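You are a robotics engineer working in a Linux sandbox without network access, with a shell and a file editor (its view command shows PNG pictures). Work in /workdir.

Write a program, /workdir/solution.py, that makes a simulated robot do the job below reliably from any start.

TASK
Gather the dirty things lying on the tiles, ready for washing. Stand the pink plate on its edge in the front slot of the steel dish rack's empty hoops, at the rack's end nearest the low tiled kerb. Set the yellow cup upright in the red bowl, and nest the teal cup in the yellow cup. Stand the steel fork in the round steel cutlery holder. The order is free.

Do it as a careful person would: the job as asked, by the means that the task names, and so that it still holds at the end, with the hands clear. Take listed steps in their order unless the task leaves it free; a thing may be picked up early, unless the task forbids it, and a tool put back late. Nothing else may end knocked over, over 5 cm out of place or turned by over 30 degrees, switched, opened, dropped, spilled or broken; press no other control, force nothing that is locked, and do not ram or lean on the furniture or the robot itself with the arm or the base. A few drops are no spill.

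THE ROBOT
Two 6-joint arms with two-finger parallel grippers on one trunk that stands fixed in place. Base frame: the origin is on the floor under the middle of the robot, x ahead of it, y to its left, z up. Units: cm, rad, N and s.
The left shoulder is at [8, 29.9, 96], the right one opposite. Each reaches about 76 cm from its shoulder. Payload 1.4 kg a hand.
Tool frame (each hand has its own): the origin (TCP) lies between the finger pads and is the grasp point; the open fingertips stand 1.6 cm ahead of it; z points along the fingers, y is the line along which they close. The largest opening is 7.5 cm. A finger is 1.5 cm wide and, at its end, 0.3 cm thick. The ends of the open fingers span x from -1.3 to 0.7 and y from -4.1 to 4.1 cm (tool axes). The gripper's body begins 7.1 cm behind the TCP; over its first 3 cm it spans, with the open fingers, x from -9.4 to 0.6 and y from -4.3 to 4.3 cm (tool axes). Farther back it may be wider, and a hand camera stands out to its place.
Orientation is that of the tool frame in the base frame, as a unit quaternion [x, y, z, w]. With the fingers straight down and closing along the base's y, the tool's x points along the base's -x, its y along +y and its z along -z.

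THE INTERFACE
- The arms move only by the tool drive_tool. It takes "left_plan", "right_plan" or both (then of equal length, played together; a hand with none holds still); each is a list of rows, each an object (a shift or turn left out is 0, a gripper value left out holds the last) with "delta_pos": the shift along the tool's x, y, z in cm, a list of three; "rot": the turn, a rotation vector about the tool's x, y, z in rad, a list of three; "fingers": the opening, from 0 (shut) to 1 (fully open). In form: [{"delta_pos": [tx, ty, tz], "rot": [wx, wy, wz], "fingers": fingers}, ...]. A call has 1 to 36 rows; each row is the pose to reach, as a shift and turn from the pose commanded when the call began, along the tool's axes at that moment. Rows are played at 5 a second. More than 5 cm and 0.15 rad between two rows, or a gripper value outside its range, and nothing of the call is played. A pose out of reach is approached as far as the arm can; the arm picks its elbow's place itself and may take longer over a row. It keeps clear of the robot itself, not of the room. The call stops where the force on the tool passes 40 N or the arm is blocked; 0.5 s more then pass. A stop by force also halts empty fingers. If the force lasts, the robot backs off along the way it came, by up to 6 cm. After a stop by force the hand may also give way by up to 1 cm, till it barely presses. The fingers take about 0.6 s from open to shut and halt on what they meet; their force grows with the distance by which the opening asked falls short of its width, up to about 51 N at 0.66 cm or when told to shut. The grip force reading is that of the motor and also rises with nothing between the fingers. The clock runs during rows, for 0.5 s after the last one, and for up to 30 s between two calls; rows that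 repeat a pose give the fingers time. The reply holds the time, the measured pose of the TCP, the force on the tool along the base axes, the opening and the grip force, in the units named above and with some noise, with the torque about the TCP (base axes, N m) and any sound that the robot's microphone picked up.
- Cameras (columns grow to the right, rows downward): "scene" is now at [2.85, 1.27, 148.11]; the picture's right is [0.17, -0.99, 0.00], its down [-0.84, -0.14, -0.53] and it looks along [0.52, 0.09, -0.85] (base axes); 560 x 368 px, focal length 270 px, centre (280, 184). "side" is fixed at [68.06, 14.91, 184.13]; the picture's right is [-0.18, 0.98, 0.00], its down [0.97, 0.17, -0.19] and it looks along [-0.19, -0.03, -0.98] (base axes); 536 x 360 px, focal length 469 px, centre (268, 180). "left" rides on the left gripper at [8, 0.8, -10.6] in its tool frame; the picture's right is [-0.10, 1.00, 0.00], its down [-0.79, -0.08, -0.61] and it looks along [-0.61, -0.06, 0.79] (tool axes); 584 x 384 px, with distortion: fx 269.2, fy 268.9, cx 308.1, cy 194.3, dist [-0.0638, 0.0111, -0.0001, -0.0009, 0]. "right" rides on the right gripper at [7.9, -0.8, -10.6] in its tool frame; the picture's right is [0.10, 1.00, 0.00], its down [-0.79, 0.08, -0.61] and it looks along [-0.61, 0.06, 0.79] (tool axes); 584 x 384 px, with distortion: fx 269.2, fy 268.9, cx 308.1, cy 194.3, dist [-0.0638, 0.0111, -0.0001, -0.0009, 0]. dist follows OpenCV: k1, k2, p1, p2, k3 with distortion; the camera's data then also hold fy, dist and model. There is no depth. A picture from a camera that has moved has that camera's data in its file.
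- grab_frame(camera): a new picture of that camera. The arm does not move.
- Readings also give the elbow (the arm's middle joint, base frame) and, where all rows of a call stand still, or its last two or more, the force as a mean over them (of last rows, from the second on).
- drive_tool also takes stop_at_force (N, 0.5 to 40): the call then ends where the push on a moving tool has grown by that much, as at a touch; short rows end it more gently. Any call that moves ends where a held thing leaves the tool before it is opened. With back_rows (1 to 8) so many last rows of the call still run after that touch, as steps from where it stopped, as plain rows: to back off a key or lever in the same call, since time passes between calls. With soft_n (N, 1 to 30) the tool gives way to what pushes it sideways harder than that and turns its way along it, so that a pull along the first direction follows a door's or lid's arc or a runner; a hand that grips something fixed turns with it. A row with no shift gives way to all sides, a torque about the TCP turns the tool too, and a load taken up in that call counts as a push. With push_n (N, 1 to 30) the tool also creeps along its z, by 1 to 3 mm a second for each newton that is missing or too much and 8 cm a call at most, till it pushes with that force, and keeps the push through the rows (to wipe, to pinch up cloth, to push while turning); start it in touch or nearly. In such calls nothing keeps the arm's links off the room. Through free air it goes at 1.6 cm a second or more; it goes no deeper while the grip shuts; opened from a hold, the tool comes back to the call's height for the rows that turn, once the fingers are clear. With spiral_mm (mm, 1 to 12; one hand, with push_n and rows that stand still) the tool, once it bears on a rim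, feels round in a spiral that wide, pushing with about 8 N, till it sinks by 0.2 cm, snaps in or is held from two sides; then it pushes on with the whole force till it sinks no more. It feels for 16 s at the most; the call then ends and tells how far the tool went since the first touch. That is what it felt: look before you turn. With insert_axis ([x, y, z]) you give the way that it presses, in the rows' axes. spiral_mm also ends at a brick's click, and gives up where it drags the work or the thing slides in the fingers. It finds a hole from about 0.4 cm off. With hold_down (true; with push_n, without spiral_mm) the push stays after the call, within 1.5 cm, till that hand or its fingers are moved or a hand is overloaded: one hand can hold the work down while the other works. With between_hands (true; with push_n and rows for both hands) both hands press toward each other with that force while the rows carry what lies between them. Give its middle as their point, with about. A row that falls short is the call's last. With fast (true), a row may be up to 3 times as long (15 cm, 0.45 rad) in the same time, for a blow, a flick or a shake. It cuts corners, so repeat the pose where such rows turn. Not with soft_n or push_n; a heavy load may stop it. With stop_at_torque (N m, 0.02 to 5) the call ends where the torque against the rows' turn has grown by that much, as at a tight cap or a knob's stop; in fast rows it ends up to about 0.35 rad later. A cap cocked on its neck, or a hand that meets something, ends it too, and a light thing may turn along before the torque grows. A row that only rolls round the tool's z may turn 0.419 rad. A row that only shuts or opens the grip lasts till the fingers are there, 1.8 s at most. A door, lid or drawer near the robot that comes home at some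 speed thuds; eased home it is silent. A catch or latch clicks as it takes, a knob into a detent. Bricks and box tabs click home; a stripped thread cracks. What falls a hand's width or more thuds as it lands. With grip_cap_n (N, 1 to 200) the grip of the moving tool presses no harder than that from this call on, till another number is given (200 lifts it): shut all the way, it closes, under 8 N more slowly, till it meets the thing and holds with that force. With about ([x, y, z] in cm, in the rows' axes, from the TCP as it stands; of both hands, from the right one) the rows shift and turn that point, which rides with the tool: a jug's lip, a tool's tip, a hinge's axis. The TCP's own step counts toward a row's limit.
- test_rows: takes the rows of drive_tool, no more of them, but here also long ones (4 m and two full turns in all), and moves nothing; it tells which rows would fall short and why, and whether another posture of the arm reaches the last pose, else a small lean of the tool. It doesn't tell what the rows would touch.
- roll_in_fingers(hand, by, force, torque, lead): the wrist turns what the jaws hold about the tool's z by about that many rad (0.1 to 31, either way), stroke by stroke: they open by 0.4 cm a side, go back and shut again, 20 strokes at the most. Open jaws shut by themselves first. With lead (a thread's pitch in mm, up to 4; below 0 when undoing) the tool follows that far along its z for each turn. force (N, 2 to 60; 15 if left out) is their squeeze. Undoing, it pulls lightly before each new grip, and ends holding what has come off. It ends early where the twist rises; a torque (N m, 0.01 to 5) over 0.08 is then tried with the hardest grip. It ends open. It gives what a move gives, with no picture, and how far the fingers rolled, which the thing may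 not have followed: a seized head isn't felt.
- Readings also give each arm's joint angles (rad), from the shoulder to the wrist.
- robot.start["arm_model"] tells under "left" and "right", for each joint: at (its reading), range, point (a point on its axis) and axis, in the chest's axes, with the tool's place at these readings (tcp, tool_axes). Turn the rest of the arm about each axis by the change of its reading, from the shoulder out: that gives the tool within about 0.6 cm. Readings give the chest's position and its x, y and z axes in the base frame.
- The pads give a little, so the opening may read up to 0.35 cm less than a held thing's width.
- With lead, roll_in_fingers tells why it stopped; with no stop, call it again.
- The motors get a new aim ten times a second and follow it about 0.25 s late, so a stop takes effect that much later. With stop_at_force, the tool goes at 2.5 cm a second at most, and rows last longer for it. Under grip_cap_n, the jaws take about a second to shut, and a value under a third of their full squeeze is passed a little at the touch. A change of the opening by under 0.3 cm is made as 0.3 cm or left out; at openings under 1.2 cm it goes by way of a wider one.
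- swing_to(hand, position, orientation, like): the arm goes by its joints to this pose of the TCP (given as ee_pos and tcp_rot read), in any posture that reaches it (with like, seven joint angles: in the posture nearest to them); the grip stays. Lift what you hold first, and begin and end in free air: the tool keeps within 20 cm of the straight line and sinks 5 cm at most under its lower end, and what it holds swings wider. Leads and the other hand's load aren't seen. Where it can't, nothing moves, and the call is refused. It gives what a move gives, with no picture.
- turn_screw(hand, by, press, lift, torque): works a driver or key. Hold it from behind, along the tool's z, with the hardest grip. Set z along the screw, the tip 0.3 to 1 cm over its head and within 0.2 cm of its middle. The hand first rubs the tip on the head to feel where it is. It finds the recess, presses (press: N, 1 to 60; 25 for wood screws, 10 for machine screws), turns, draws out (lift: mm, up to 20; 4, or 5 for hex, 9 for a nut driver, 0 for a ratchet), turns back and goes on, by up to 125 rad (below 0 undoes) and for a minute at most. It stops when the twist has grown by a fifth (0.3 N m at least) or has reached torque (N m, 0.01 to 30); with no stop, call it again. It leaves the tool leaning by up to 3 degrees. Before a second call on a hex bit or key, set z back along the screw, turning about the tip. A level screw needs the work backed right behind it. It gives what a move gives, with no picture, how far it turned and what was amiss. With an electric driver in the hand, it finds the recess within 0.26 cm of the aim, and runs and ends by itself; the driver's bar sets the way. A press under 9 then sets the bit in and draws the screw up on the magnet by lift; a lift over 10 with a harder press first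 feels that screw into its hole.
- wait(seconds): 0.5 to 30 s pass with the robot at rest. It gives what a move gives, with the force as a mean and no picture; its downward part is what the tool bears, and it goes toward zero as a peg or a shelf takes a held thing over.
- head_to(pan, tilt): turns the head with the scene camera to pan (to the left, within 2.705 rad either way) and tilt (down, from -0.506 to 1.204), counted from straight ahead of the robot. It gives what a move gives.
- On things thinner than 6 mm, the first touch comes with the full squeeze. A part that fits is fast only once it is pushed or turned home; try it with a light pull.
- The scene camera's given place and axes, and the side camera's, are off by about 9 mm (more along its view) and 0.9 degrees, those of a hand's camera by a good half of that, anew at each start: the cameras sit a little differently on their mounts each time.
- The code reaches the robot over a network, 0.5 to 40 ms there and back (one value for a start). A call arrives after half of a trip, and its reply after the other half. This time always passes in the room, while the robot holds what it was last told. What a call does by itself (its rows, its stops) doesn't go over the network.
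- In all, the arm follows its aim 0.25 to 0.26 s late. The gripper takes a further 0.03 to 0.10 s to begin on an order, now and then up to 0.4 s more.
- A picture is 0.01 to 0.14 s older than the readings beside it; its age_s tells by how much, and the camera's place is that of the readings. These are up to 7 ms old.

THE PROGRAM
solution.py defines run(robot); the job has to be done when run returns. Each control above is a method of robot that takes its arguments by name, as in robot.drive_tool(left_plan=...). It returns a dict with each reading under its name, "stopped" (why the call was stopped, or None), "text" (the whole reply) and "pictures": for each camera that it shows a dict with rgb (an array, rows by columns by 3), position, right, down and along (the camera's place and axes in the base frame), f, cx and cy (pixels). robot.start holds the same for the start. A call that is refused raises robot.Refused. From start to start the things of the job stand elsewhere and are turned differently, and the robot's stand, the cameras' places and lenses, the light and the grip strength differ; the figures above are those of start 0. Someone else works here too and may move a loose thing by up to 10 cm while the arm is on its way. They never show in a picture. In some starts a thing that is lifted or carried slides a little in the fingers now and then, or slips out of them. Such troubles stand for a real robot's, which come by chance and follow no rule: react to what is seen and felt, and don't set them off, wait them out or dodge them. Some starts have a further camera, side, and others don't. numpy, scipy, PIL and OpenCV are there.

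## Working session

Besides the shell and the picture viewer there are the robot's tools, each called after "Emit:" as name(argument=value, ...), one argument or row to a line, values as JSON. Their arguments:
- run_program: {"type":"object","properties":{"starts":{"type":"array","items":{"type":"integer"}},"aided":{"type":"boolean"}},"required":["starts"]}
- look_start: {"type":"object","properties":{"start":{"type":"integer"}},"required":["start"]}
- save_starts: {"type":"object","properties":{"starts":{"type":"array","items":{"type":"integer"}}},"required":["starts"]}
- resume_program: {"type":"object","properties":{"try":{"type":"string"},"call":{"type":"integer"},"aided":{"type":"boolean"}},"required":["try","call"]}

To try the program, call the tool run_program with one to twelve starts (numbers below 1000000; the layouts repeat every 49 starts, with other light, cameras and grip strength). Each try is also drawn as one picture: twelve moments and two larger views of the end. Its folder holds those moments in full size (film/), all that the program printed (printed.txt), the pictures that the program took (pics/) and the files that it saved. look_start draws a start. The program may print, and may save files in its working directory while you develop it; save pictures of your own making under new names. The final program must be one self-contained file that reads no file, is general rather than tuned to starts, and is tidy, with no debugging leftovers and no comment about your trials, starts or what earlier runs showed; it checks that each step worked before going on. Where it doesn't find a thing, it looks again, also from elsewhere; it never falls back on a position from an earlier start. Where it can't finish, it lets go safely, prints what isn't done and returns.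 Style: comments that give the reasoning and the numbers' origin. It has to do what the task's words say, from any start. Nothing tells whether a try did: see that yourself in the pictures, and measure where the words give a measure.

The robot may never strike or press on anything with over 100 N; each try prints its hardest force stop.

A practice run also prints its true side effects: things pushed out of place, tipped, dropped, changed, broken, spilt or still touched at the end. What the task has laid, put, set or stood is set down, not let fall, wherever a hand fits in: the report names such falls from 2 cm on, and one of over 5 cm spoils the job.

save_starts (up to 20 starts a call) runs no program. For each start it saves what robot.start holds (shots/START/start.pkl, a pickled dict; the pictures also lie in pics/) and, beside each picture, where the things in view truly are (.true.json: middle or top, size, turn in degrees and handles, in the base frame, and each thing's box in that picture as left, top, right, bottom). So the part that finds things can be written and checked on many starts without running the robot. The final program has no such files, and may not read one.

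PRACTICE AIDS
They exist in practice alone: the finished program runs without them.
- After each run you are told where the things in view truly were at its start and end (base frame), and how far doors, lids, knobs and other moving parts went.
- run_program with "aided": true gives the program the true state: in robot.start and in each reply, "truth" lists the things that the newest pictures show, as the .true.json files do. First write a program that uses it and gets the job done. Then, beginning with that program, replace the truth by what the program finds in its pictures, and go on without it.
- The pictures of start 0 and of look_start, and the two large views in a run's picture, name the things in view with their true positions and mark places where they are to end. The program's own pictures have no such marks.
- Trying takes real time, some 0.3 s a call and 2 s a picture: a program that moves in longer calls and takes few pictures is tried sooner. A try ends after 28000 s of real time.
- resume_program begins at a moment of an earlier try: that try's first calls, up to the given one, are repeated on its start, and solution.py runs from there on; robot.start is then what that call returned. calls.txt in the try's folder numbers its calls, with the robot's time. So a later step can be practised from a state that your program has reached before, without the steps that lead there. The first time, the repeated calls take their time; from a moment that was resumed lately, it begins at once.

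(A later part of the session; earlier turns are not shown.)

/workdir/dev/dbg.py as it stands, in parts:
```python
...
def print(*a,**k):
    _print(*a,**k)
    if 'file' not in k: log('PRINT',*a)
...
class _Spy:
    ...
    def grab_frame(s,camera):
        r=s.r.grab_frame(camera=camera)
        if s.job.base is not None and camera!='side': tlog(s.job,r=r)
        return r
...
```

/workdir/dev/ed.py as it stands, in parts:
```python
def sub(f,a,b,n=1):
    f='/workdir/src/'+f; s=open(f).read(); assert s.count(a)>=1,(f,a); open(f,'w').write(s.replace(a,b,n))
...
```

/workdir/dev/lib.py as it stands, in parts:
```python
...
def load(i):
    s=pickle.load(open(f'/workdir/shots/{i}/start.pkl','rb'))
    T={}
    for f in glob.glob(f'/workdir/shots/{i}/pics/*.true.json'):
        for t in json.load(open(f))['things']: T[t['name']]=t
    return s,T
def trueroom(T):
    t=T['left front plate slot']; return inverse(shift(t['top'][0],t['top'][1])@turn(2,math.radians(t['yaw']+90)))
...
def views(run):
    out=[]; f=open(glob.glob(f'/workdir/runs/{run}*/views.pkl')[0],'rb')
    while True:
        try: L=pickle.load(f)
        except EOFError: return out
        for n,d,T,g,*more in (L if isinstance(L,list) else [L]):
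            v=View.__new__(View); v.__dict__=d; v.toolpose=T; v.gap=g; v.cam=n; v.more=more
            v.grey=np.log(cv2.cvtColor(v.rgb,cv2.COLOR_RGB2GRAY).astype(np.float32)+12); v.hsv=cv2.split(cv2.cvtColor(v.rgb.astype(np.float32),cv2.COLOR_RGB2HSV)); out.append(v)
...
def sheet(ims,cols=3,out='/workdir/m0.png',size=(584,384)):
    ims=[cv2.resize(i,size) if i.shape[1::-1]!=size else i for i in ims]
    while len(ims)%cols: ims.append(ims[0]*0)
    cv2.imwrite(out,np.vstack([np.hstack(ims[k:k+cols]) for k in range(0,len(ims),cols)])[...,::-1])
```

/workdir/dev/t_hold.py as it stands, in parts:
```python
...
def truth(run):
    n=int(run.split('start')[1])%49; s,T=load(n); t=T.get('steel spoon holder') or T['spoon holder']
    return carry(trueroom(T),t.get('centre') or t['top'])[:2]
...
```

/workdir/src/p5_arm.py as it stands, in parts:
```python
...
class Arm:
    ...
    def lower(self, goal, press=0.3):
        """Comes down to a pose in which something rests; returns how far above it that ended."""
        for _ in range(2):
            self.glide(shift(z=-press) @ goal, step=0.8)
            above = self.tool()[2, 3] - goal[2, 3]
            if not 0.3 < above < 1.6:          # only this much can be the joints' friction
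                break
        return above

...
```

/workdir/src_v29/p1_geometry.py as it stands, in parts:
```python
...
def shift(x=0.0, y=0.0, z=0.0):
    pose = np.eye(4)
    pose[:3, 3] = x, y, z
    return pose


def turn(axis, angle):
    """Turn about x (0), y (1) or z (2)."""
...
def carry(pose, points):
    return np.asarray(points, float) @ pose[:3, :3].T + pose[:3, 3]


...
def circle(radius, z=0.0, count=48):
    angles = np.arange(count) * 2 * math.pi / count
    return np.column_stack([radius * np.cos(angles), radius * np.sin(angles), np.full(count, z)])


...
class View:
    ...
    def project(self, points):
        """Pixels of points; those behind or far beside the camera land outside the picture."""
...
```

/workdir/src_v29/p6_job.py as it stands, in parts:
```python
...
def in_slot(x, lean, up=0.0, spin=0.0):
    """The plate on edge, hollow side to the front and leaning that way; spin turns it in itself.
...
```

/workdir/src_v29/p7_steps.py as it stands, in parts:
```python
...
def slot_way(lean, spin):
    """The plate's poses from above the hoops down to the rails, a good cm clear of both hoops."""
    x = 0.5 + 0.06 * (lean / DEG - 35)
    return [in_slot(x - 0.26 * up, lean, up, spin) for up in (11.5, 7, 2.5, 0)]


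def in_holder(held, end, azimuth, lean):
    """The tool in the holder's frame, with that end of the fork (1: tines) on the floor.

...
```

```bash
cd /workdir/dev; cat > t_pile.py <<'EOF'
from lib import *
seen=0
for i in range(40):
    s,T=load(i); B=trueroom(T)
    for n in ('small white plate','green plate','green bowl','wooden spatula'):
        if n in T:
            t=T[n]; print(i,n,carry(B,t['centre']),'yaw',round(t['yaw']+math.atan2(B[1,0],B[0,0])/DEG),{k:v for k,v in t.items() if k not in('name','centre','box','yaw')})
EOF
python3 t_pile.py | head -30; ls ../runs/034_start209 ../runs/034_start209/pics; grep -n -E "PLATE_RINGS =|PLATE_SPHERES =|RAIL_TOP =|HOOP" -A2 ../src/p2*.py ../src/p3*.py | head -50
```

```text
../runs/034_start209:
calls.txt
film
film.png
pics
printed.txt
solution.py

../runs/034_start209/pics:
125_scene.json
125_scene.png
126_side.json
126_side.png
127_left.json
127_left.png
129_side.json
129_side.png
../src/p2_room.py:13:RAIL_TOP = 88.6                                # the rails that carry the hoops and the plate
../src/p2_room.py:14:HOOP_X = [-2.9, 3.0, 8.4, 13.3, 19.0, 24.4]    # the slot lies between the first two
../src/p2_room.py:15:HOOP_HALF_WIDTH, HOOP_RISE = 8.4, 5.8
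../src/p2_room.py:16:FAR_HOOPS = (2.1, -52.0, 0.0)                  # the same hoops again, at the rack's other end
../src/p2_room.py-17-
../src/p2_room.py-18-
--
../src/p2_room.py:20:    return np.column_stack([np.full(len(angles), x), HOOP_HALF_WIDTH * np.sin(angles),
../src/p2_room.py:21:                            RAIL_TOP + HOOP_RISE * np.cos(angles)])
../src/p2_room.py-22-
../src/p2_room.py-23-
--
../src/p2_room.py:105:    wires = np.vstack([hoop(x, np.linspace(-0.9, 0.9, 11)) for x in HOOP_X])
../src/p2_room.py:106:    wires = np.vstack([wires, wires + FAR_HOOPS])
../src/p2_room.py-107-    tries = np.array(list(itertools.product(np.arange(-slop, slop + 0.01, 0.4), [-slop, 0, slop], [0])))
../src/p2_room.py-108-    points = wires + tries[:, None]
--
../src/p3_things.py:160:PLATE_RINGS = [(5.5, 0), (10.8, 3.3), (10.75, 3.45)]
../src/p3_things.py-161-HOLDER_RINGS = [(4.9, 0), (4.9, 6), (4.9, 9), (5.0, 11.5)]
../src/p3_things.py-162-CUP_SPHERES = np.array([(0, 0, 2.4, 2.9), (0, 0, 5.3, 3.7)])
../src/p3_things.py:163:PLATE_SPHERES = np.array([(*point, 1.5) for point in circle(9.3, 2.7, 16)]
../src/p3_things.py-164-                         + [(*point, 2.0) for point in circle(5.3, 1.7, 8)])
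```

```bash
cd /workdir; cat > solution.py <<'EOF'
import json
def run(robot):
    r=robot.grab_frame(camera="left")
    json.dump(r['truth'],open('truth.json','w'))
EOF
```

```text
(no output)
```

Emit:
resume_program(
  try="033_start209",
  call=99,
  aided=true,
)

```text
start 209: the program ran to its end; ended at 186 s after 1 calls; force stops 0; side effects: dirty plate is still touched; picture: runs/036_start209/film.png
truly, at the start (base frame, cm): pink plate middle [49.6, 22.7, 76.7], turned 36.0 degrees; left front plate slot top [76.1, 34.3, 84.5], turned -52.0 degrees; yellow cup middle [65.0, 8.7, 79.0], turned -52.0 degrees; dirty bowl top [32.0, 8.5, 76.0], turned -38.0 degrees; teal cup middle [52.1, -2.5, 79.0], turned -35.0 degrees; dirty cup top [65.0, 8.7, 75.6], turned -52.0 degrees; fork middle [51.1, -13.6, 76.1], turned -54.0 degrees; spoon holder top [72.9, -11.6, 75.4], turned -163.0 degrees; steel spoon holder middle [72.9, -11.6, 80.8], turned -163.0 degrees; red bowl middle [32.0, 8.5, 78.2], turned -38.0 degrees; plaster chip middle [36.8, 75.8, 75.1], turned 18.0 degrees
truly, at the end (base frame, cm): pink plate middle [73.2, 30.4, 106.5], turned -76.0 degrees; left front plate slot top [76.1, 34.3, 84.5], turned -52.0 degrees; yellow cup middle [32.0, 8.3, 80.0], turned 178.0 degrees; teal cup middle [32.0, 8.3, 84.5], turned -27.0 degrees; fork middle [51.1, -13.6, 76.1], turned -54.0 degrees; spoon holder top [72.9, -11.6, 75.4], turned -163.0 degrees; green plate middle [87.9, 27.0, 90.6], turned 41.0 degrees; small white plate middle [86.9, 28.2, 89.1], turned 42.0 degrees; green bowl middle [90.6, 24.4, 93.5], turned 41.0 degrees; small white bowl middle [91.8, 14.1, 92.6], turned 49.0 degrees; wooden spatula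 middle [91.1, 23.8, 84.6], turned -139.0 degrees; flat grinding stone middle [78.3, 39.1, 76.5], turned -52.0 degrees; mint green pan middle [90.5, 13.8, 88.8], turned -169.0 degrees; orange plate middle [102.0, 19.7, 94.9], turned 45.0 degrees; steel dish rack middle [99.7, 20.0, 93.6], turned -52.0 degrees
```

```bash
cd /workdir/dev; cat > t_pile.py <<'EOF'
from lib import *
T={t['name']:t for t in json.load(open(sorted(glob.glob('../runs/*/truth.json'))[-1]))}
B=trueroom(load(13)[1])
for n,t in T.items():
    if 'centre' in t: print(n,carry(B,t['centre']),'yaw',round(t.get('yaw',0)+math.atan2(B[1,0],B[0,0])/DEG),{k:v for k,v in t.items() if k not in('name','centre','box','yaw')})
EOF
python3 t_pile.py
```

```text
pink plate [ -4.69  -1.29 106.5 ] yaw -114 {'size': [21.4, 20.9, 3.5], 'tilt': 126, 'foot_top_z': [93.6, 119.3]}
yellow cup [-50.76   6.66  80.  ] yaw 140 {'size': [7.4, 7.2, 8.0], 'tilt': 0, 'foot_top_z': [76.0, 84.0]}
teal cup [-50.76   6.66  84.5 ] yaw -65 {'size': [7.4, 7.2, 8.0], 'tilt': 1, 'foot_top_z': [80.4, 88.5]}
fork [-49.19 -22.35  76.1 ] yaw -92 {'size': [19.5, 2.5, 2.2], 'tilt': 0, 'foot_top_z': [75.0, 77.2], 'handles': [[49.5, -11.4, 75.7]]}
green plate [  4.8  -13.02  90.6 ] yaw 3 {'size': [21.4, 21.4, 3.5], 'tilt': 82, 'foot_top_z': [78.6, 102.5]}
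small white plate [  4.75 -11.46  89.1 ] yaw 4 {'size': [17.4, 17.4, 3.4], 'tilt': 74, 'foot_top_z': [79.1, 99.0]}
green bowl [  5.33 -16.73  93.5 ] yaw 3 {'size': [16.9, 16.9, 6.9], 'tilt': 112, 'foot_top_z': [81.6, 105.4]}
small white bowl [ -0.06 -25.58  92.6 ] yaw 11 {'size': [11.4, 11.4, 5.2], 'tilt': 169, 'foot_top_z': [88.5, 96.7]}
wooden spatula [  5.36 -17.51  84.6 ] yaw -177 {'size': [28.0, 5.4, 0.9], 'tilt': 69, 'foot_top_z': [75.9, 93.4]}
flat grinding stone [ 4.69  2.43 76.5 ] yaw -90 {'size': [18.3, 30.5, 3.0], 'tilt': 0, 'foot_top_z': [75.0, 78.0]}
mint green pan [ -1.27 -25.02  88.8 ] yaw -207 {'size': [36.6, 20.8, 5.7], 'tilt': 163, 'foot_top_z': [80.2, 97.4]}
orange plate [ 11.42 -27.45  94.9 ] yaw 7 {'size': [22.0, 22.0, 3.8], 'tilt': 141, 'foot_top_z': [83.8, 106.0]}
steel dish rack [  9.79 -25.8   93.6 ] yaw -90 {'size': [73.6, 42.8, 37.2], 'tilt': 0, 'foot_top_z': [75.0, 112.2]}
```

```bash
cd /workdir/dev; sed -n 20,60p lib.py; cat > t_pile2.py <<'EOF'
from lib import *
import re
def vec(s): return np.array([float(x) for x in s.split()])
R=[]
for d in sorted(glob.glob('../runs/0[12-3]*_start*')):
    if not os.path.exists(d+'/log.txt') or not os.path.exists(d+'/views.pkl'): continue
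    L=open(d+'/log.txt').read().split('\n'); lay=int(d.split('start')[1])%49
    if lay>=40: continue
    s,T=load(lay); B=trueroom(T); A=[];Bp=[]; seen=set()
    for l in L[:14]:
        m=re.match(r'\s+TRUE (.*?) \[(.*?)\]',l)
        if m and m[1] not in seen and m[1] in T: seen.add(m[1]); A.append(vec(m[2])[:2]); Bp.append(carry(B,T[m[1]]['centre'])[:2])
    if len(A)<3: continue
    A=np.array(A)@[1,1j];Bp=np.array(Bp)@[1,1j]; r=((Bp-Bp.mean())*np.conj(A-A.mean())).sum(); r/=abs(r)
    f=lambda p:(p-A.mean())*r+Bp.mean()
    if np.abs(f(A)-Bp).max()>.4: continue
    for i,l in enumerate(L):
        m=re.match(r'\s+TRUE pink plate \[(.*?)\] tilt (\d+) yaw (\S+).*IN HAND',l)
        if m and L[i+1].startswith('  look') and 'held' in L[i+2]:
            c=vec(m[1]); z=f(c[0]+1j*c[1]); c=np.array([z.real,z.imag,c[2]])
            k=int(L[i+1].split()[1])
            try: v=views(os.path.basename(d)+'/../'+os.path.basename(d))[k]
            except Exception as e: print(d,e); break
            R.append((os.path.basename(d),k,c,int(m[2]),L[i+2],v)); break
pickle.dump([(a,k,c,t,h,dict(v.__dict__)) for a,k,c,t,h,v in R],open('pile.pkl','wb')); print(len(R))
EOF
sed -i 's#views(os.path.basename(d)+./\.\./.+os.path.basename(d))#views(os.path.basename(d)+"/.")#' t_pile2.py; grep -n "views(" t_pile2.py
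```

```text
    out=[]; f=open(glob.glob(f'/workdir/runs/{run}*/views.pkl')[0],'rb')
    while True:
        try: L=pickle.load(f)
        except EOFError: return out
        for n,d,T,g,*more in (L if isinstance(L,list) else [L]):
            v=View.__new__(View); v.__dict__=d; v.toolpose=T; v.gap=g; v.cam=n; v.more=more
            v.grey=np.log(cv2.cvtColor(v.rgb,cv2.COLOR_RGB2GRAY).astype(np.float32)+12); v.hsv=cv2.split(cv2.cvtColor(v.rgb.astype(np.float32),cv2.COLOR_RGB2HSV)); out.append(v)
def mk():
    return dict(plate=Round("pink plate", PLATE_RINGS, (-55, -10), 0.24),bowl=Round("red bowl", BOWL_RINGS, (-10, 22), 0.45),yellow=Round("yellow cup", CUP_RINGS, (26, 65), 0.42),teal=Round("teal cup", CUP_RINGS, (160, 205), 0.28))
def overlay(v,items,text=''):
    im=v.rgb.copy()
    for th,P in items:
        if th.hues:
            cs,_=cv2.findContours(th.coloured(v),cv2.RETR_LIST,cv2.CHAIN_APPROX_NONE); cv2.drawContours(im,cs,-1,(0,0,255),1)
        if P is not None:
            cs,_=cv2.findContours(convex_mask(v,carry(P,th.points)),cv2.RETR_LIST,cv2.CHAIN_APPROX_NONE); cv2.drawContours(im,cs,-1,(0,255,0),1)
    cv2.putText(im,text,(5,15),0,.5,(255,255,0),1); return im
def sheet(ims,cols=3,out='/workdir/m0.png',size=(584,384)):
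    ims=[cv2.resize(i,size) if i.shape[1::-1]!=size else i for i in ims]
    while len(ims)%cols: ims.append(ims[0]*0)
    cv2.imwrite(out,np.vstack([np.hstack(ims[k:k+cols]) for k in range(0,len(ims),cols)])[...,::-1])
22:            try: v=views(os.path.basename(d)+"/.")[k]
```

```bash
cd /workdir/dev; sed -i "s#f=open(glob.glob(f'/workdir/runs/{run}\*/views.pkl')\[0\],'rb')#f=open((glob.glob(f'/workdir/runs/{run}/views.pkl')+glob.glob(f'/workdir/runs/{run}*/views.pkl'))[0],'rb')#" lib.py; sed -i 's#views(os.path.basename(d)+"/.")#views(os.path.basename(d))#' t_pile2.py; OMP_NUM_THREADS=1 timeout 500 python3 t_pile2.py
cat > t_pile3.py <<'EOF'
from lib import *
import re
def vec(s): return np.array([float(x) for x in s.split()])
E=[]
for a,k,c,t,h,d in pickle.load(open('pile.pkl','rb')):
    p,z,x=[vec(s) for s in re.findall(r'\[(.*?)\]',h)]
    T=d['toolpose']; est=carry(T,p+z*1.75); ax=T[:3,:3]@z
    E.append(np.r_[est-c,math.degrees(math.acos(ax[2]/np.linalg.norm(ax)))-t]); print(a,d['cam'],E[-1],'camera side',round(T[1,0],1))
E=np.array(E); print(E.mean(0),E.std(0),np.percentile(E,[0,5,50,95,100],axis=0))
EOF
python3 t_pile3.py
```

```text
79
011_start2 right [-0.48 -0.04  0.26  0.38] camera side 0.7
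011_start3 left [-0.31  0.08 -0.24 -0.19] camera side -0.6
011_start8 left [-0.77  0.31 -0.21 -1.71] camera side -0.7
012_start0 left [-0.06  0.07  0.21 -0.03] camera side 0.3
012_start12 left [-0.37  0.27  0.23  0.6 ] camera side -0.2
012_start13 left [-0.03  0.43  0.3  -1.32] camera side 0.4
012_start36 left [-0.6  -0.5   0.19  1.16] camera side 0.8
012_start7 left [-0.51 -0.28 -0.28 -0.71] camera side -0.7
014_start16 left [-0.59  0.    0.27 -0.38] camera side -0.7
014_start63 left [-0.11 -0.19  0.28 -0.43] camera side 0.9
014_start66 left [-0.14 -0.06  0.2   0.61] camera side -0.2
014_start69 left [-0.51  0.03  0.25 -0.3 ] camera side -0.8
014_start71 left [-0.31  0.35 -0.16 -1.13] camera side -0.6
014_start80 right [-0.37 -0.15  0.1  -0.12] camera side 0.6
014_start9 left [ 0.14 -0.29  0.04  1.07] camera side 0.8
017_start14 left [-0.23 -0.14  0.41  1.29] camera side 0.8
017_start20 left [-0.48  0.07 -0.   -0.04] camera side -0.8
017_start34 right [-0.55 -0.49  0.16 -0.24] camera side 0.5
017_start36 right [-0.52 -1.47  0.37 -2.08] camera side -0.5
017_start39 left [-1.57  0.14  0.06 -0.27] camera side 0.8
017_start7 left [0.04 0.8  0.75 1.87] camera side -0.1
019_start115 left [-0.05 -0.35  0.2   0.59] camera side -0.1
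019_start129 right [-1.11 -0.59  0.72 -0.34] camera side 0.5
019_start61 left [-0.81  1.25  0.6   0.97] camera side -0.2
019_start8 left [-0.4   0.12 -0.27 -0.25] camera side -0.7
019_start83 right [-0.36 -0.61  0.08 -0.25] camera side 0.5
019_start88 left [-0.89 -0.27  0.14  1.65] camera side 0.8
020_start115 left [-0.13 -0.2   0.19  0.05] camera side -0.0
020_start34 right [-0.26 -0.56 -0.28 -0.53] camera side 0.5
020_start83 right [-0.3  -0.72  0.11 -0.03] camera side 0.5
020_start88 left [-1.59  0.76  0.22  1.95] camera side 0.9
021_start34 right [-0.05  0.14 -0.39 -0.23] camera side -1.0
021_start36 right [ 0.46 -0.47  0.45  0.43] camera side -0.9
021_start39 left [-0.07  0.38 -0.02  0.36] camera side -1.0
021_start83 right [-0.1  -0.07  0.28  0.65] camera side -1.0
021_start88 right [-0.86 -0.12  0.37  1.18] camera side 1.0
026_start115 left [-0.11 -0.06  0.2   0.68] camera side 1.0
026_start15 left [ 0.17  0.17 -0.28 -0.12] camera side -1.0
026_start16 left [ 0.12 -0.09  0.29  0.39] camera side 1.0
026_start17 left [-0.13  0.04  0.1   0.4 ] camera side 0.9
026_start34 right [ 0.19  0.14 -0.48  0.37] camera side -1.0
026_start83 right [ 0.27 -0.41 -0.27 -0.33] camera side -1.0
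029_start100 right [-0.16  0.39  0.58  0.86] camera side -1.0
029_start101 left [-0.3   0.75  0.16  0.03] camera side 1.0
029_start103 left [-0.2   0.28  0.44  0.24] camera side 1.0
029_start104 left [ 0.26  0.38  0.12 -0.39] camera side -1.0
029_start107 left [ 0.53  0.25 -0.03 -0.02] camera side -1.0
029_start108 left [-0.05  0.17  0.16 -0.15] camera side 0.9
029_start110 left [-0.29  0.48  0.19  0.11] camera side 1.0
029_start111 left [ 0.03  0.3   0.08 -0.09] camera side 0.9
029_start116 left [-0.31  0.24  0.38  0.4 ] camera side 1.0
029_start117 left [-0.11  0.04  0.22  0.54] camera side 0.9
029_start120 left [0.07 0.09 0.13 0.25] camera side 1.0
029_start99 left [0.2  0.06 0.24 0.25] camera side -1.0
030_start147 left [-0.18  0.28  0.27  0.93] camera side 0.9
030_start151 left [-0.09  0.12  0.08  1.04] camera side 0.8
030_start154 left [-0.15  0.03 -0.25  0.42] camera side 0.8
030_start155 left [-0.14  0.35  0.21 -0.25] camera side 1.0
030_start158 left [ 1.29  0.34 -0.37 -1.07] camera side -1.0
030_start161 left [-0.01  0.15  0.11 -0.07] camera side 1.0
030_start167 left [ 0.06 -0.13 -0.24  0.01] camera side 0.9
030_start168 left [-0.14  0.17  0.39  0.26] camera side -1.0
030_start170 left [-0.01  0.01  0.24  0.21] camera side -1.0
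030_start171 left [ 0.12 -0.09  0.21 -0.1 ] camera side -1.0
030_start172 left [-0.15 -0.01  0.15  0.15] camera side 0.9
030_start173 left [ 0.55  0.47 -0.3  -1.02] camera side -0.9
032_start181 right [ 0.24 -0.33 -0.21  0.74] camera side -1.0
032_start183 right [ 0.43 -0.34  0.17  0.37] camera side -0.9
033_start181 right [ 0.06 -0.41 -0.03  0.11] camera side -1.0
033_start186 left [ 0.41  0.46 -0.13 -0.93] camera side -1.0
033_start196 left [-0.32  0.44  0.35  0.27] camera side 0.9
033_start198 right [-0.52 -0.05  0.44  0.7 ] camera side -1.0
033_start202 left [ 0.19  0.07 -0.1  -0.55] camera side -1.0
033_start205 left [ 0.23  0.28  0.27 -0.02] camera side -1.0
033_start209 left [-0.41  0.87  0.41  0.23] camera side 0.9
033_start211 left [ 0.34  0.5  -0.24 -0.6 ] camera side -1.0
033_start213 left [-0.22  0.18  0.25 -0.06] camera side 0.9
033_start230 right [ 0.16 -0.12 -0.37 -0.01] camera side -1.0
033_start279 right [ 0.74 -0.47 -0.36  0.29] camera side -1.0
[-0.15  0.05  0.11  0.11] [0.44 0.4  0.27 0.71] [[-1.59 -1.47 -0.48 -2.08]
 [-0.86 -0.56 -0.36 -1.07]
 [-0.13  0.07  0.16  0.05]
 [ 0.47  0.75  0.46  1.19]
 [ 1.29  1.25  0.75  1.95]]
```

```bash
cd /workdir/dev; cat > t_pile4.py <<'EOF'
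from lib import *
V=views('033_start209'); ims=[]
def pose(c,yaw,tilt,s,h): return shift(*c)@turn(2,yaw*DEG)@turn(0,-s*tilt*DEG)@shift(z=-h/2)
V2=views('030_start168'); v2=[v for v in V2 if any(n=='pink plate' for n,_,_ in v.more[1])][0]
for v in (V[20],v2):
  for s in (1,-1):
    im=cv2.resize(v.rgb,None,fx=3,fy=3,interpolation=cv2.INTER_CUBIC)
    for P,r,col in ((pose((4.75,-11.46,89.1),4,74,s,3.4),8.7,(255,0,0)),(pose((4.8,-13.02,90.6),3,82,s,3.5),10.7,(0,0,255))):
        px=v.project(carry(P,circle(r,3.4,90)))
        for p in px: cv2.circle(im,tuple(int(x) for x in (p+.5)*3-.5),1,col,-1)
    c=(px.mean(0)*3).astype(int); x0=np.clip(c[0]-450,0,im.shape[1]-900); y0=np.clip(c[1]-300,0,im.shape[0]-600)
    ims.append(im[y0:y0+600,x0:x0+900])
sheet(ims,2,size=(900,600))
EOF
python3 t_pile4.py
```

```text
(no output)
```

View /workdir/m0.png

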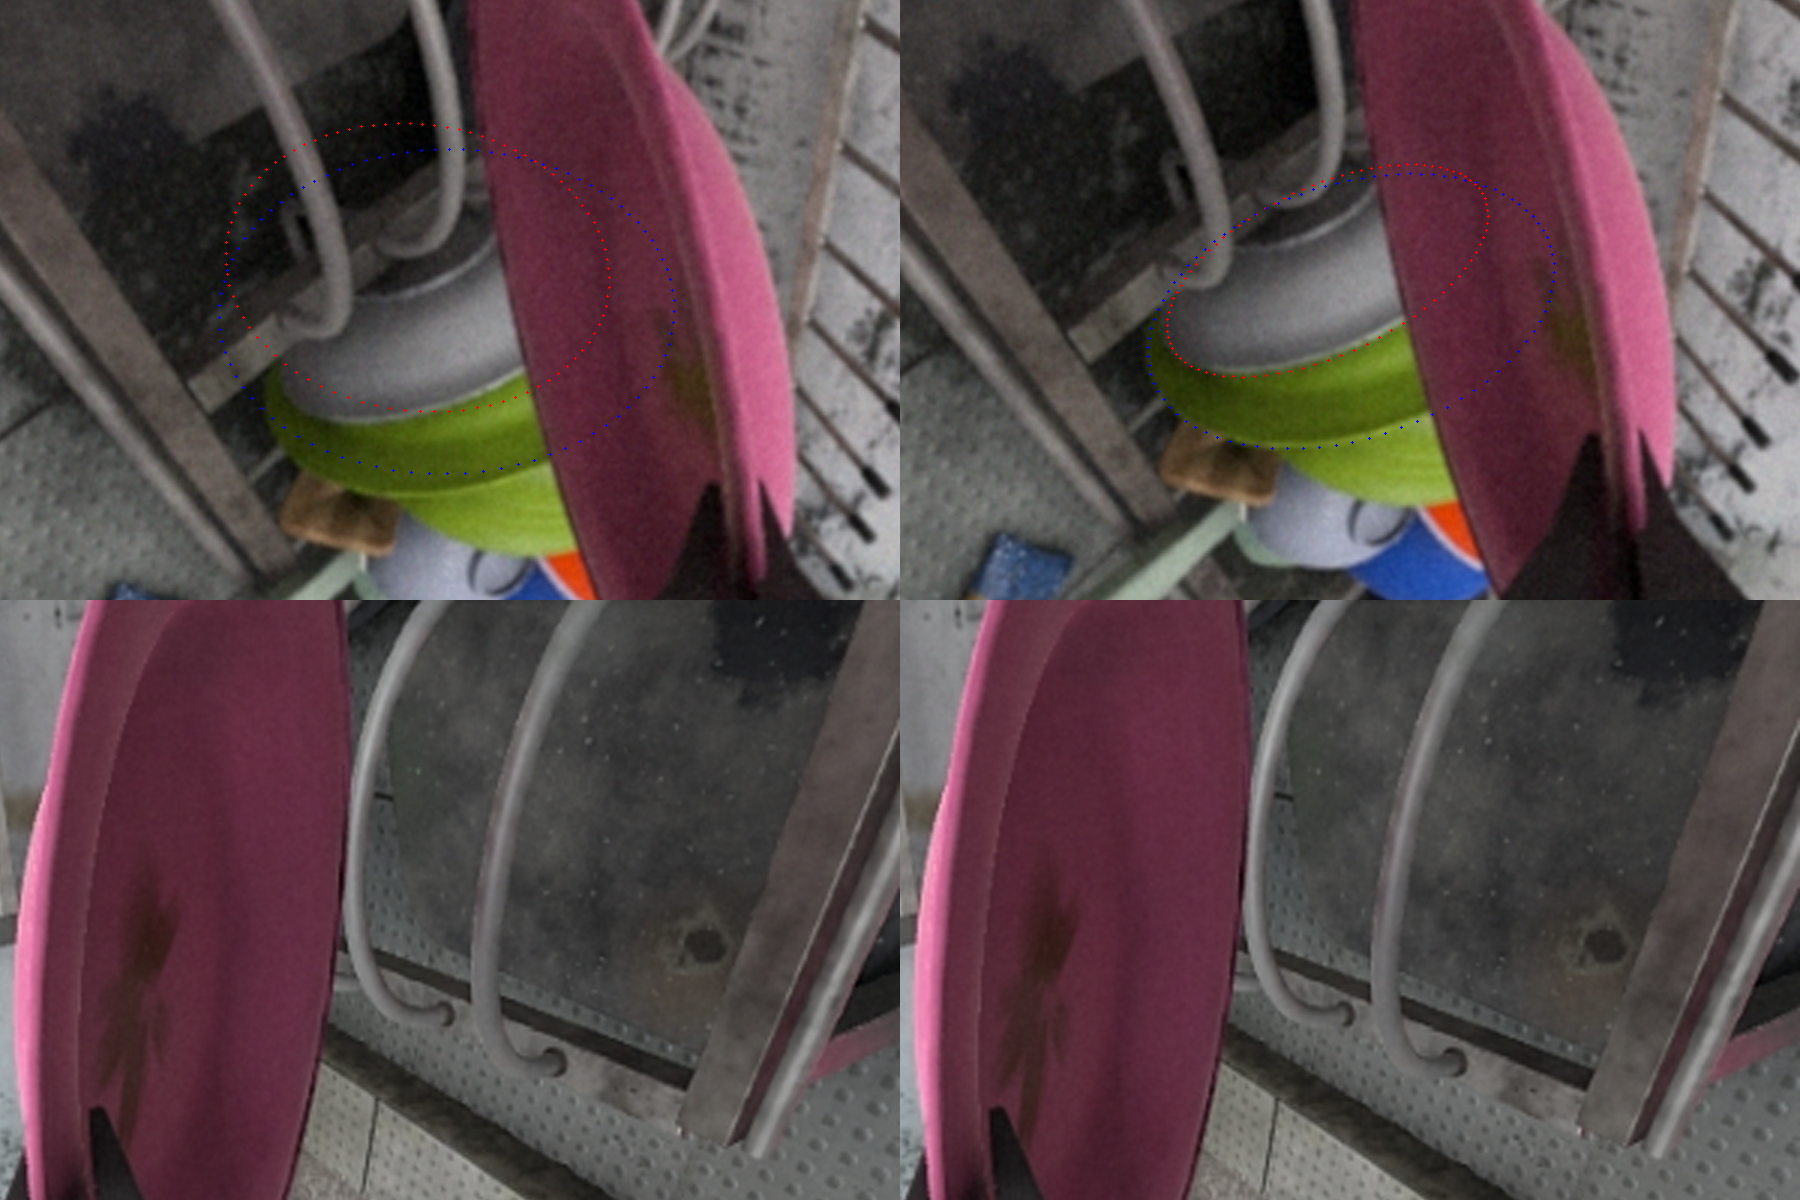

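```bash
cd /workdir; grep -n -B16 -A8 "passed its limit" runs/033_start186/log.txt | cut -c1-200 | head -50; echo ======; grep -n -B25 -A32 "PRINT pink plate" runs/033_start202/log.txt | cut -c1-220; grep -n "limit" runs/033_start202/log.txt | cut -c1-250
```

```text
178-   t=177.5 right 13 rows at [-49.01 -23.97  94.27] err [ 0.36 -0.27  0.41] 0.9 deg F [1.  0.8 1.4] gap 0.0 0.1 slack 0.31  
179-  look 21 right sd 0.11
180-   t=182.4 right 13 rows at [-49.04 -49.33 101.62] err [-0.06 -0.01 -0.52] 1.1 deg F [-0.7  2.2 -3.8] gap 0.0 0.0 slack 0.10  
181-     red bowl ([-49.6, 11.3, 75.5], -1, 0) 
182-     teal cup ([-49.0, 12.7, 80.5], -1, 0) PLACED
183-     yellow cup ([-49.6, 11.3, 76.0], 0, 0) PLACED
184-     pink plate ([1.8, -0.4, 94.6], 2, 69) PLACED
185-     cutlery holder ([-30.6, -29.0, 75.0], 0, 0) 
186-     fork ([-48.2, -24.4, 75.0], 86, 0) 
187->stand_fork
188->reach_for right fork 
189-   t=186.0 right 12 rows at [-47.7  -24.64  83.86] err [0.57 0.06 0.37] 1.4 deg F [-0.6 -1.6 -0.9] gap 2.99 0.1 slack 0.37  
190-  look 22 right sd 0.14
191->refit  fork
192-     -> [-48.27 -24.14  74.99] 85
193-   t=187.7 right 5 rows at [-48.34 -24.46  79.26] err [-0.05 -0.06  0.17] 0.2 deg F [ 0.5 -1.6  3.2] gap 2.99 0.1 slack 0.30  
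194:   t=189.3 right 5 rows at [-48.44 -24.26  76.59] err [-0.15  0.13  0.69] 0.5 deg F [0.8 0.  0.6] gap 2.99 0.0 slack 0.29 stopped in row 5 (right hand): the force on the tool passed its limit at 4
195:!stand_fork: the right arm was stopped: stopped in row 5 (right hand): the force on the tool passed its limit at 40 N (the readings are from after the stop); the commanded pose is now the measured
196:PRINT fork: the right arm was stopped: stopped in row 5 (right hand): the force on the tool passed its limit at 40 N (the readings are from after the stop); the commanded pose is now the measured 
197->recover
198->back_out
199-   t=190.9 right 5 rows at [-48.83 -27.18  81.56] err [-0.16  0.09 -0.21] 0.6 deg F [ 0.6  2.  -3.2] gap 2.99 0.1 slack 0.35  
200->survey
201-   t=193.8 right 12 rows at [-49.06 -49.46 101.98] err [-0.1  -0.1  -0.16] 0.8 deg F [-0.3  0.1 -1.6] gap 2.99 0.1 slack 0.09  
202-  overview 23
203->look_at  
204-   t=197.5 right 13 rows at [-49.61 -23.28  94.15] err [-0.1  -0.16  0.29] 0.6 deg F [2.4 0.6 1.8] gap 2.99 0.0 slack 0.32  
======
134-     teal cup ([-50.9, 8.6, 80.5], 3, 0) PLACED
135-     yellow cup ([-51.5, 7.3, 76.0], 0, 0) PLACED
136-     pink plate ([-31.8, -5.0, 75.0], 1, 0) 
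137-     cutlery holder ([-30.2, -37.4, 75.0], 0, 0) 
138-     fork ([-50.1, -34.2, 75.0], 110, 0) 
139->rack_plate
140-   t=135.3 left 27 rows at [-40.79  -7.49  90.53] err [0.   0.19 0.91] 0.5 deg F [-4.7  4.5 -1.9] gap 0.0 28.4 slack 0.59  
141-  look 18 left sd 0.12
142-   t=137.0 left 5 rows at [-34.29  -0.78  89.47] err [ 0.08 -0.78 -0.14] 1.1 deg F [-8.   3.9 -2.2] gap 0.0 27.9 slack 0.54  
143-  look 19 left sd 0.12
144-   t=139.1 left 7 rows at [-44.02 -16.56  89.49] err [-0.17  0.27 -0.13] 1.3 deg F [-5.7  7.9 -1.7] gap 0.0 28.2 slack 0.48  
145-  look 20 left sd 0.12
146->reach_for left pink plate 
147-   t=142.0 left 11 rows at [-44.12 -12.44  83.18] err [0.27 0.1  0.13] 0.7 deg F [ 0.7 -4.7  0.1] gap 3.0 0.1 slack 0.41  
148-  look 21 left sd 0.19
149->refit  pink plate
150-     -> [-32.09  -5.52  75.59] 1
151-   t=143.2 left 3 rows at [-43.47 -12.54  80.53] err [-0.2  -0.26  0.2 ] 0.4 deg F [-0.4 -2.3  0.5] gap 3.0 0.0 slack 0.41  
152-   t=144.0 left 1 rows at [-43.23 -12.29  80.16] err [ 0.03 -0.02 -0.17] 0.3 deg F [-0.8 -4.6  0.1] gap 3.0 0.1 slack 0.41  
153-   t=145.9 left 7 rows at [-39.43  -9.69  77.83] err [-0.12  0.19 -0.13] 0.5 deg F [-0.6 -1.2 -0.9] gap 3.0 0.1 slack 0.40  
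154-   t=147.1 fingers 0 -> 0.57 58.7 [-39.34  -9.59  78.03] F [-0.4 -3.5  0.8]  
155->lift left pink plate 
156-   t=148.6 left 5 rows at [-39.39  -9.35  81.94] err [-0.05  0.24 -1.09] 0.8 deg F [ 0.  -2.9 -1.9] gap 0.84 0.5 slack 0.40  
157-!lift: the pink plate has slipped from the fingers
158-!rack_plate: the pink plate has slipped from the fingers
159:PRINT pink plate: the pink plate has slipped from the fingers
160->recover
161->let_go left 
162-   t=149.8 fingers 3.34 -> 3.36 0.1 [-39.41  -9.33  81.96] F [ 1.7 -5.6 -2.9]  
163->back_out
164-   t=151.5 left 6 rows at [-43.69 -12.16  86.04] err [0.27 0.   1.37] 1.4 deg F [0.8 7.  0.7] gap 3.34 0.1 slack 0.36  
165-   t=152.5 left 2 rows at [-43.94 -12.05  84.67] err [0.02 0.11 0.  ] 0.5 deg F [1.3 3.1 1.3] gap 3.34 0.1 slack 0.36  
166->survey
167-   t=160.2 left 35 rows at [-67.78  37.69 101.57] err [-0.08 -0.01 -0.38] 0.9 deg F [2.8 3.  2.9] gap 3.34 0.1 slack 0.10  
168-      TRUE pink plate [-32.13  -5.28  76.7 ] tilt 0 yaw 92 [75.0, 78.5] 
169-  overview 22
170->look_at  
171-   t=167.1 left 27 rows at [-35.84   2.03  98.47] err [-0.03  0.06  0.04] 0.1 deg F [-3.7  2.7 -1.4] gap 3.34 0.1 slack 0.41  
172-  look 23 left sd 0.12
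173-   t=175.5 left 28 rows at [-67.68  37.69 101.95] err [ 0.04 -0.01 -0.  ] 0.3 deg F [2.4 2.2 3.8] gap 3.34 0.0 slack 0.09  
174-     red bowl ([-51.5, 7.3, 76.6], 1, 0) 
175-     teal cup ([-50.9, 8.6, 80.5], -3, 0) PLACED
176-     yellow cup ([-51.5, 7.3, 76.0], 0, 0) PLACED
177-     pink plate ([-32.2, -5.1, 75.0], -2, 0) 
178-     cutlery holder ([-30.2, -37.4, 75.0], 0, 0) 
179-     fork ([-50.1, -34.2, 75.0], 110, 0) 
180->rack_plate
181->reach_for left pink plate 
182-   t=182.6 left 32 rows at [-44.81 -12.04  83.68] err [0.33 0.02 0.63] 1.1 deg F [0.8 5.5 1.8] gap 3.04 0.1 slack 0.42  
183-  look 24 left sd 0.15
184->refit  pink plate
185-     -> [-32.57  -5.2   75.36] -2
186-   t=184.0 left 4 rows at [-44.2  -11.75  80.09] err [-0.09 -0.42 -0.01] 1.0 deg F [-1.  -1.4  1.6] gap 3.04 0.0 slack 0.40  
187-   t=184.7 left 1 rows at [-43.96 -11.1   79.92] err [ 0.14  0.23 -0.17] 0.3 deg F [-1.7  6.6  3.4] gap 3.04 0.1 slack 0.40  
188-   t=185.5 left 1 rows at [-44.   -11.16  80.06] err [ 0.1   0.18 -0.03] 0.7 deg F [-1.1  5.6  2.6] gap 3.04 0.0 slack 0.40  
189-   t=187.4 left 7 rows at [-39.96  -9.52  78.04] err [ 0.05 -0.36  0.31] 0.8 deg F [-1.1 -2.6  1.2] gap 3.04 0.0 slack 0.40  
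190-   t=188.6 fingers 0 -> 0.59 59.0 [-39.98  -9.43  77.96] F [-1.3 -3.7  0.9]  
191->lift left pink plate 
243:   t=247.7 fingers 0 -> 0.84 8.3 [-50.03 -35.34  77.21] F [ 1.3  0.1 -0.2] stopped in row 1 (right hand): the force on the tool passed its limit at 40 N (the readings are from after the stop); the commanded pose is now the measured one 
```

```bash
cd /workdir; grep -n -B14 -A3 "PRINT fork" runs/033_start202/log.txt runs/033_start198/log.txt runs/033_start181/log.txt runs/033_start213/log.txt -h | cut -c1-190
```

```text
234-  look 29 right sd 0.18
235->refit  fork
236-     -> [-50.37 -33.47  74.99] 109
237-   t=241.2 right 5 rows at [-49.74 -35.06  79.71] err [0.06 0.08 0.43] 0.8 deg F [-0.7  2.3  1.9] gap 2.94 0.0 slack 0.63  
238-   t=242.0 right 1 rows at [-50.11 -35.09  79.08] err [-0.32  0.04 -0.2 ] 0.7 deg F [-1.   0.4  1.1] gap 2.94 0.0 slack 0.63  
239-   t=242.7 right 1 rows at [-49.98 -35.18  79.06] err [-0.19 -0.04 -0.22] 0.4 deg F [ 0.3  1.  -1.3] gap 2.94 0.0 slack 0.63  
240-   t=243.5 right 1 rows at [-49.77 -35.15  79.2 ] err [ 0.03 -0.02 -0.07] 0.3 deg F [ 0.7 -0.1 -3.1] gap 2.94 0.1 slack 0.64  
241-   t=244.8 right 4 rows at [-49.17 -35.1   77.12] err [0.62 0.03 1.04] 0.5 deg F [-2.8 -1.2 10.2] gap 2.94 0.2 slack 0.64  
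242-   t=245.8 right 2 rows at [-49.16 -35.17  77.14] err [ 0.64 -0.04  1.06] 1.0 deg F [ 0.  -4.4 22. ] gap 2.94 0.7 slack 0.64  
243-   t=247.7 fingers 0 -> 0.84 8.3 [-50.03 -35.34  77.21] F [ 1.3  0.1 -0.2] stopped in row 1 (right hand): the force on the tool passed its limit at 40 N (the readings are from after the 
244->lift right fork 
245-   t=249.3 right 5 rows at [-50.05 -35.38  81.81] err [-0.02 -0.04 -0.4 ] 0.4 deg F [-1.2  0.7 -1.7] gap 0.88 0.0 slack 0.68  
246-!lift: the fork has slipped from the fingers
247-!stand_fork: the fork has slipped from the fingers
248:PRINT fork: the fork has slipped from the fingers
249->recover
250->let_go right 
251-   t=250.4 fingers 3.38 -> 3.38 0.1 [-49.96 -35.38  81.84] F [-0.2 -0.2 -0.9]  
--
157->stand_fork
158->reach_for right fork 
159-   t=134.4 right 9 rows at [-53.08 -25.44  83.7 ] err [-0.58 -0.3   0.03] 0.6 deg F [-4.4  3.9  0.9] gap 2.98 0.1 slack 0.45  
160-  look 15 right sd 0.14
161->refit  fork
162-     -> [-51.88 -26.66  74.99] 112
163-   t=136.2 right 5 rows at [-51.18 -27.78  79.34] err [0.04 0.52 0.06] 0.8 deg F [-5.3  6.2  1.1] gap 2.98 0.0 slack 0.49  
164-   t=136.9 right 1 rows at [-51.12 -28.43  79.21] err [ 0.1  -0.13 -0.07] 0.4 deg F [-1.7  2.8  0.3] gap 2.98 0.1 slack 0.51  
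165-   t=138.2 right 4 rows at [-50.86 -28.63  76.66] err [ 0.36 -0.34  0.58] 0.9 deg F [-0.4  0.6  5.2] gap 2.98 0.0 slack 0.59  
166-   t=140.5 fingers 0 -> 0.77 41.3 [-51.06 -28.6   76.65] F [-3.4  2.6  3.9]  
167->lift right fork 
168-   t=142.1 right 5 rows at [-51.48 -28.23  80.23] err [-0.43  0.37 -1.42] 1.3 deg F [ 0.3  0.2 -2. ] gap 0.0 0.1 slack 0.46 stopped in row 5 (right hand): the held thing left the tool; t
169-!lift: the right arm was stopped: stopped in row 5 (right hand): the held thing left the tool; the commanded pose is now the measured one
170-!stand_fork: the right arm was stopped: stopped in row 5 (right hand): the held thing left the tool; the commanded pose is now the measured one
171:PRINT fork: the right arm was stopped: stopped in row 5 (right hand): the held thing left the tool; the commanded pose is now the measured one
172->recover
173->let_go right 
174-   t=143.2 fingers 2.5 -> 2.51 0.0 [-51.46 -28.16  80.16] F [ 0.2  0.1 -0.2]  
--
191->stand_fork
192->reach_for right fork 
193-   t=159.8 right 9 rows at [-52.52 -25.58  83.94] err [ 0.05 -0.36  0.26] 0.8 deg F [-4.2  3.9  0.5] gap 3.0 0.0 slack 0.45  
194-  look 18 right sd 0.11
195->refit  fork
196-     -> [-52.   -26.67  74.99] 112
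197-   t=161.5 right 5 rows at [-51.19 -27.91  79.38] err [0.16 0.39 0.1 ] 0.6 deg F [-4.   4.3  1.3] gap 3.0 0.2 slack 0.51  
198-   t=162.2 right 1 rows at [-51.32 -28.32  79.19] err [ 0.03 -0.02 -0.09] 0.4 deg F [-2.1  2.6  0.6] gap 3.0 0.0 slack 0.51  
199-   t=163.5 right 4 rows at [-51.19 -28.58  76.66] err [ 0.16 -0.28  0.58] 0.6 deg F [ 3.1 -2.4  3.8] gap 3.0 0.1 slack 0.59  
200-   t=165.6 fingers 0 -> 0.76 41.3 [-51.42 -28.58  76.66] F [-2.6  2.7  3.1]  
201->lift right fork 
202-   t=167.1 right 5 rows at [-51.66 -28.24  80.18] err [-0.24  0.33 -1.48] 1.5 deg F [ 0.7 -1.7 -1.7] gap 0.0 0.1 slack 0.46 stopped in row 5 (right hand): the held thing left the tool; t
203-!lift: the right arm was stopped: stopped in row 5 (right hand): the held thing left the tool; the commanded pose is now the measured one
204-!stand_fork: the right arm was stopped: stopped in row 5 (right hand): the held thing left the tool; the commanded pose is now the measured one
205:PRINT fork: the right arm was stopped: stopped in row 5 (right hand): the held thing left the tool; the commanded pose is now the measured one
206->recover
207->let_go right 
208-   t=168.2 fingers 2.5 -> 2.51 0.0 [-51.66 -28.24  80.18] F [ 0.4 -1.2 -0.8]  
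--
247-  look 35 right sd 0.13
248->refit  fork
249-     -> [-52.97 -30.52  74.99] -79
250-   t=264.3 right 5 rows at [-52.66 -32.37  79.2 ] err [-0.14  0.49 -0.05] 0.9 deg F [1.7 2.9 1.4] gap 4.46 0.0 slack 0.75  
251-   t=265.0 right 1 rows at [-52.35 -33.19  79.12] err [ 0.17 -0.32 -0.12] 0.4 deg F [ 0.3  1.4 -1.5] gap 4.46 0.1 slack 0.78  
252-   t=265.7 right 1 rows at [-52.55 -32.99  79.14] err [-0.03 -0.13 -0.1 ] 0.3 deg F [0.5 1.9 0.8] gap 4.46 0.0 slack 0.78  
253-   t=267.1 right 4 rows at [-52.51 -33.06  77.06] err [ 0.01 -0.19  1.01] 0.3 deg F [-0.4  1.5 10.3] gap 4.46 0.0 slack 0.76  
254-   t=268.0 right 2 rows at [-52.5  -33.09  76.99] err [ 0.02 -0.22  0.95] 0.3 deg F [-2.  -1.7 19.6] gap 4.46 0.0 slack 0.76  
255-   t=270.7 fingers 0 -> 1.82 22.0 [-52.52 -32.92  77.01] F [-3.7 -3.3 18.4]  
256->lift right fork 
257-   t=272.7 right 5 rows at [-52.66 -32.38  79.  ] err [-0.14  0.54 -3.  ] 0.1 deg F [-0.3  0.   0. ] gap 0.0 44.4 slack 0.75 stopped in row 5 (right hand): the held thing left the tool; 
258-!lift: the right arm was stopped: stopped in row 5 (right hand): the held thing left the tool; the commanded pose is now the measured one
259-!move_fork: the right arm was stopped: stopped in row 5 (right hand): the held thing left the tool; the commanded pose is now the measured one
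260-!stand_fork: the right arm was stopped: stopped in row 5 (right hand): the held thing left the tool; the commanded pose is now the measured one
261:PRINT fork: the right arm was stopped: stopped in row 5 (right hand): the held thing left the tool; the commanded pose is now the measured one
262->recover
263->let_go right 
264-   t=273.8 fingers 2.5 -> 2.51 0.0 [-52.65 -32.38  79.  ] F [-0.8 -0.1  0.1]  
--
283-   t=290.5 right 9 rows at [-53.32 -30.1   83.85] err [-0.2  -0.05  0.21] 1.0 deg F [ 1.  -1.5  1.7] gap 4.49 0.0 slack 0.69  
284-  look 38 right sd 0.12
285->refit  fork
286-     -> [-52.74 -31.14  74.99] -79
287-   t=292.2 right 5 rows at [-52.48 -32.97  79.18] err [-0.19  0.51 -0.07] 1.2 deg F [0.8 3.4 1.1] gap 4.49 0.0 slack 0.79  
288-   t=292.9 right 1 rows at [-52.16 -33.56  79.22] err [ 0.13 -0.08 -0.03] 0.2 deg F [1.3 0.8 0.6] gap 4.49 0.1 slack 0.81  
289-   t=294.3 right 4 rows at [-52.   -33.98  77.11] err [ 0.29 -0.5   1.06] 0.7 deg F [ 0.   0.6 11. ] gap 4.49 0.1 slack 0.80  
290-   t=295.2 right 2 rows at [-52.08 -33.9   77.05] err [ 0.21 -0.42  1.  ] 0.5 deg F [-1.2 -3.4 21.5] gap 4.49 0.0 slack 0.80  
291-   t=297.7 fingers 0 -> 2.15 21.6 [-52.33 -33.84  77.01] F [-3.3 -3.6 18.9]  
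292->lift right fork 
293-   t=300.1 right 5 rows at [-52.65 -33.02  79.65] err [-0.31  0.82 -2.36] 0.5 deg F [-0.3  1.6 -1.4] gap 0.0 35.8 slack 0.79 stopped in row 5 (right hand): the held thing left the tool; 
294-!lift: the right arm was stopped: stopped in row 5 (right hand): the held thing left the tool; the commanded pose is now the measured one
295-!move_fork: the right arm was stopped: stopped in row 5 (right hand): the held thing left the tool; the commanded pose is now the measured one
296-!stand_fork: the right arm was stopped: stopped in row 5 (right hand): the held thing left the tool; the commanded pose is now the measured one
297:PRINT fork: the right arm was stopped: stopped in row 5 (right hand): the held thing left the tool; the commanded pose is now the measured one
298->recover
299->let_go right 
300-   t=301.2 fingers 2.5 -> 2.51 0.0 [-52.67 -33.05  79.63] F [-1.1  0.6 -0.1]  
--
164->move_fork   
165-   t=152.4 right 36 rows at [-41.68 -18.14  88.05] err [-0.16  0.16  0.09] 0.2 deg F [-4.8 -3.3  0.9] gap 7.5 0.1 slack 0.16  
166-  look 14 right sd 0.26
167-   t=156.7 right 16 rows at [-41.33  -7.03  87.33] err [ 0.24 -0.14  0.26] 1.3 deg F [-7.1 -7.7 -2.1] gap 7.5 0.1 slack 0.31  
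168-  look 15 right sd 0.20
169-   t=159.3 right 10 rows at [-51.67 -24.24  83.97] err [-0.26  0.43 -1.07] 1.6 deg F [ 9.4  1.7 -2.1] gap 7.5 0.1 slack 0.67  
170-  look 16 right sd 0.18
171->reach_for right fork 
172-   t=164.2 right 20 rows at [-52.19 -32.35  84.08] err [-0.04 -0.26  0.38] 1.2 deg F [-6.8 -3.3 -1.5] gap 3.1 0.0 slack 0.06  
173-  look 17 right sd 0.18
174->refit  fork
175-     -> [-50.69 -29.47  74.99] -119
176-!reach_for: the right arm cannot reach
177-!stand_fork: the right arm cannot reach
178:PRINT fork: the right arm cannot reach
179->recover
180->survey
181-   t=171.5 right 29 rows at [-106.83  -27.9   102.15] err [-0.05 -0.08  0.  ] 0.3 deg F [ 1.5 -3.1  2.4] gap 3.1 0.0 slack 0.08  
```

```bash
cd /workdir/dev; python3 - <<'EOF'
from ed import *
sub('p7_steps.py','''    """The plate's poses from above the hoops down to the rails, a good cm clear of both hoops."""
    x = 0.5 + 0.06 * (lean / DEG - 35)
    return [in_slot(x - 0.26 * up, lean, up, spin) for up in (11.5, 7, 2.5, 0)]''','''    """The plate's poses from above the hoops down to the rails, a good cm clear of both hoops.

    The piled dishes lean to within 6 mm of its place and slump when pushed, so it comes down a
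    little to the other side and lets the rails centre it.
    """
    x = 0.5 + 0.06 * (lean / DEG - 35)
    return [shift(y=0.7) @ in_slot(x - 0.26 * up, lean, up, spin) for up in (11.5, 7, 2.5, 0)]''')
sub('p5_arm.py','''            if not 0.3 < above < 1.6:          # only this much can be the joints' friction
''','''            # The joints' friction holds back 1.6 cm at most, and shows as less than 8 N upward.
            if not 0.3 < above < 1.6 or self.place.reading[self.name + "_force"][2] > 8:
''')
EOF
cd ..; dev/build.sh dev/dbg.py; cd dev; OMP_NUM_THREADS=1 timeout 560 python3 t_plan.py 0 | cut -c1-200
```

```text
2132 solution.pymultiprocessing.pool.RemoteTraceback: 
"""
Traceback (most recent call last):
  File "/workdir/dev/t_plan.py", line 27, in go
    st()
    ~~^^
  File "/workdir/src/p7_steps.py", line 372, in set_yellow
    self.set_cup(self.yellow, self.bowl, YELLOW_SEAT - TILES)
    ~~~~~~~~~~~~^^^^^^^^^^^^^^^^^^^^^^^^^^^^^^^^^^^^^^^^^^^^^
  File "/workdir/src/p7_steps.py", line 357, in set_cup
    self.calibrate(arm, [cup.pose @ grip.hold, seat @ put.hold])
    ~~~~~~~~~~~~~~^^^^^^^^^^^^^^^^^^^^^^^^^^^^^^^^^^^^^^^^^^^^^^
  File "/workdir/src/p6_job.py", line 139, in calibrate
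    choices = self.viewpoints(arm, np.array([*target, TILES]))[:40]
              ~~~~~~~~~~~~~~~^^^^^^^^^^^^^^^^^^^^^^^^^^^^^^^^^
  File "/workdir/src/p6_job.py", line 119, in viewpoints
    sight = arm.eye[:3, :3] @ unit((0, -0.3, 1))         # the picture's free upper half
            ~~~~~~~^^^^^^^^
TypeError: tuple indices must be integers or slices, not tuple
"""

The above exception was the direct cause of the following exception:

Traceback (most recent call last):
  File "/workdir/dev/t_plan.py", line 44, in <module>
    for r in p.starmap(go,[(i,seed) for i in L]): print(r)
             ~~~~~~~~~^^^^^^^^^^^^^^^^^^^^^^^^^^
TypeError: tuple indices must be integers or slices, not tuple
```

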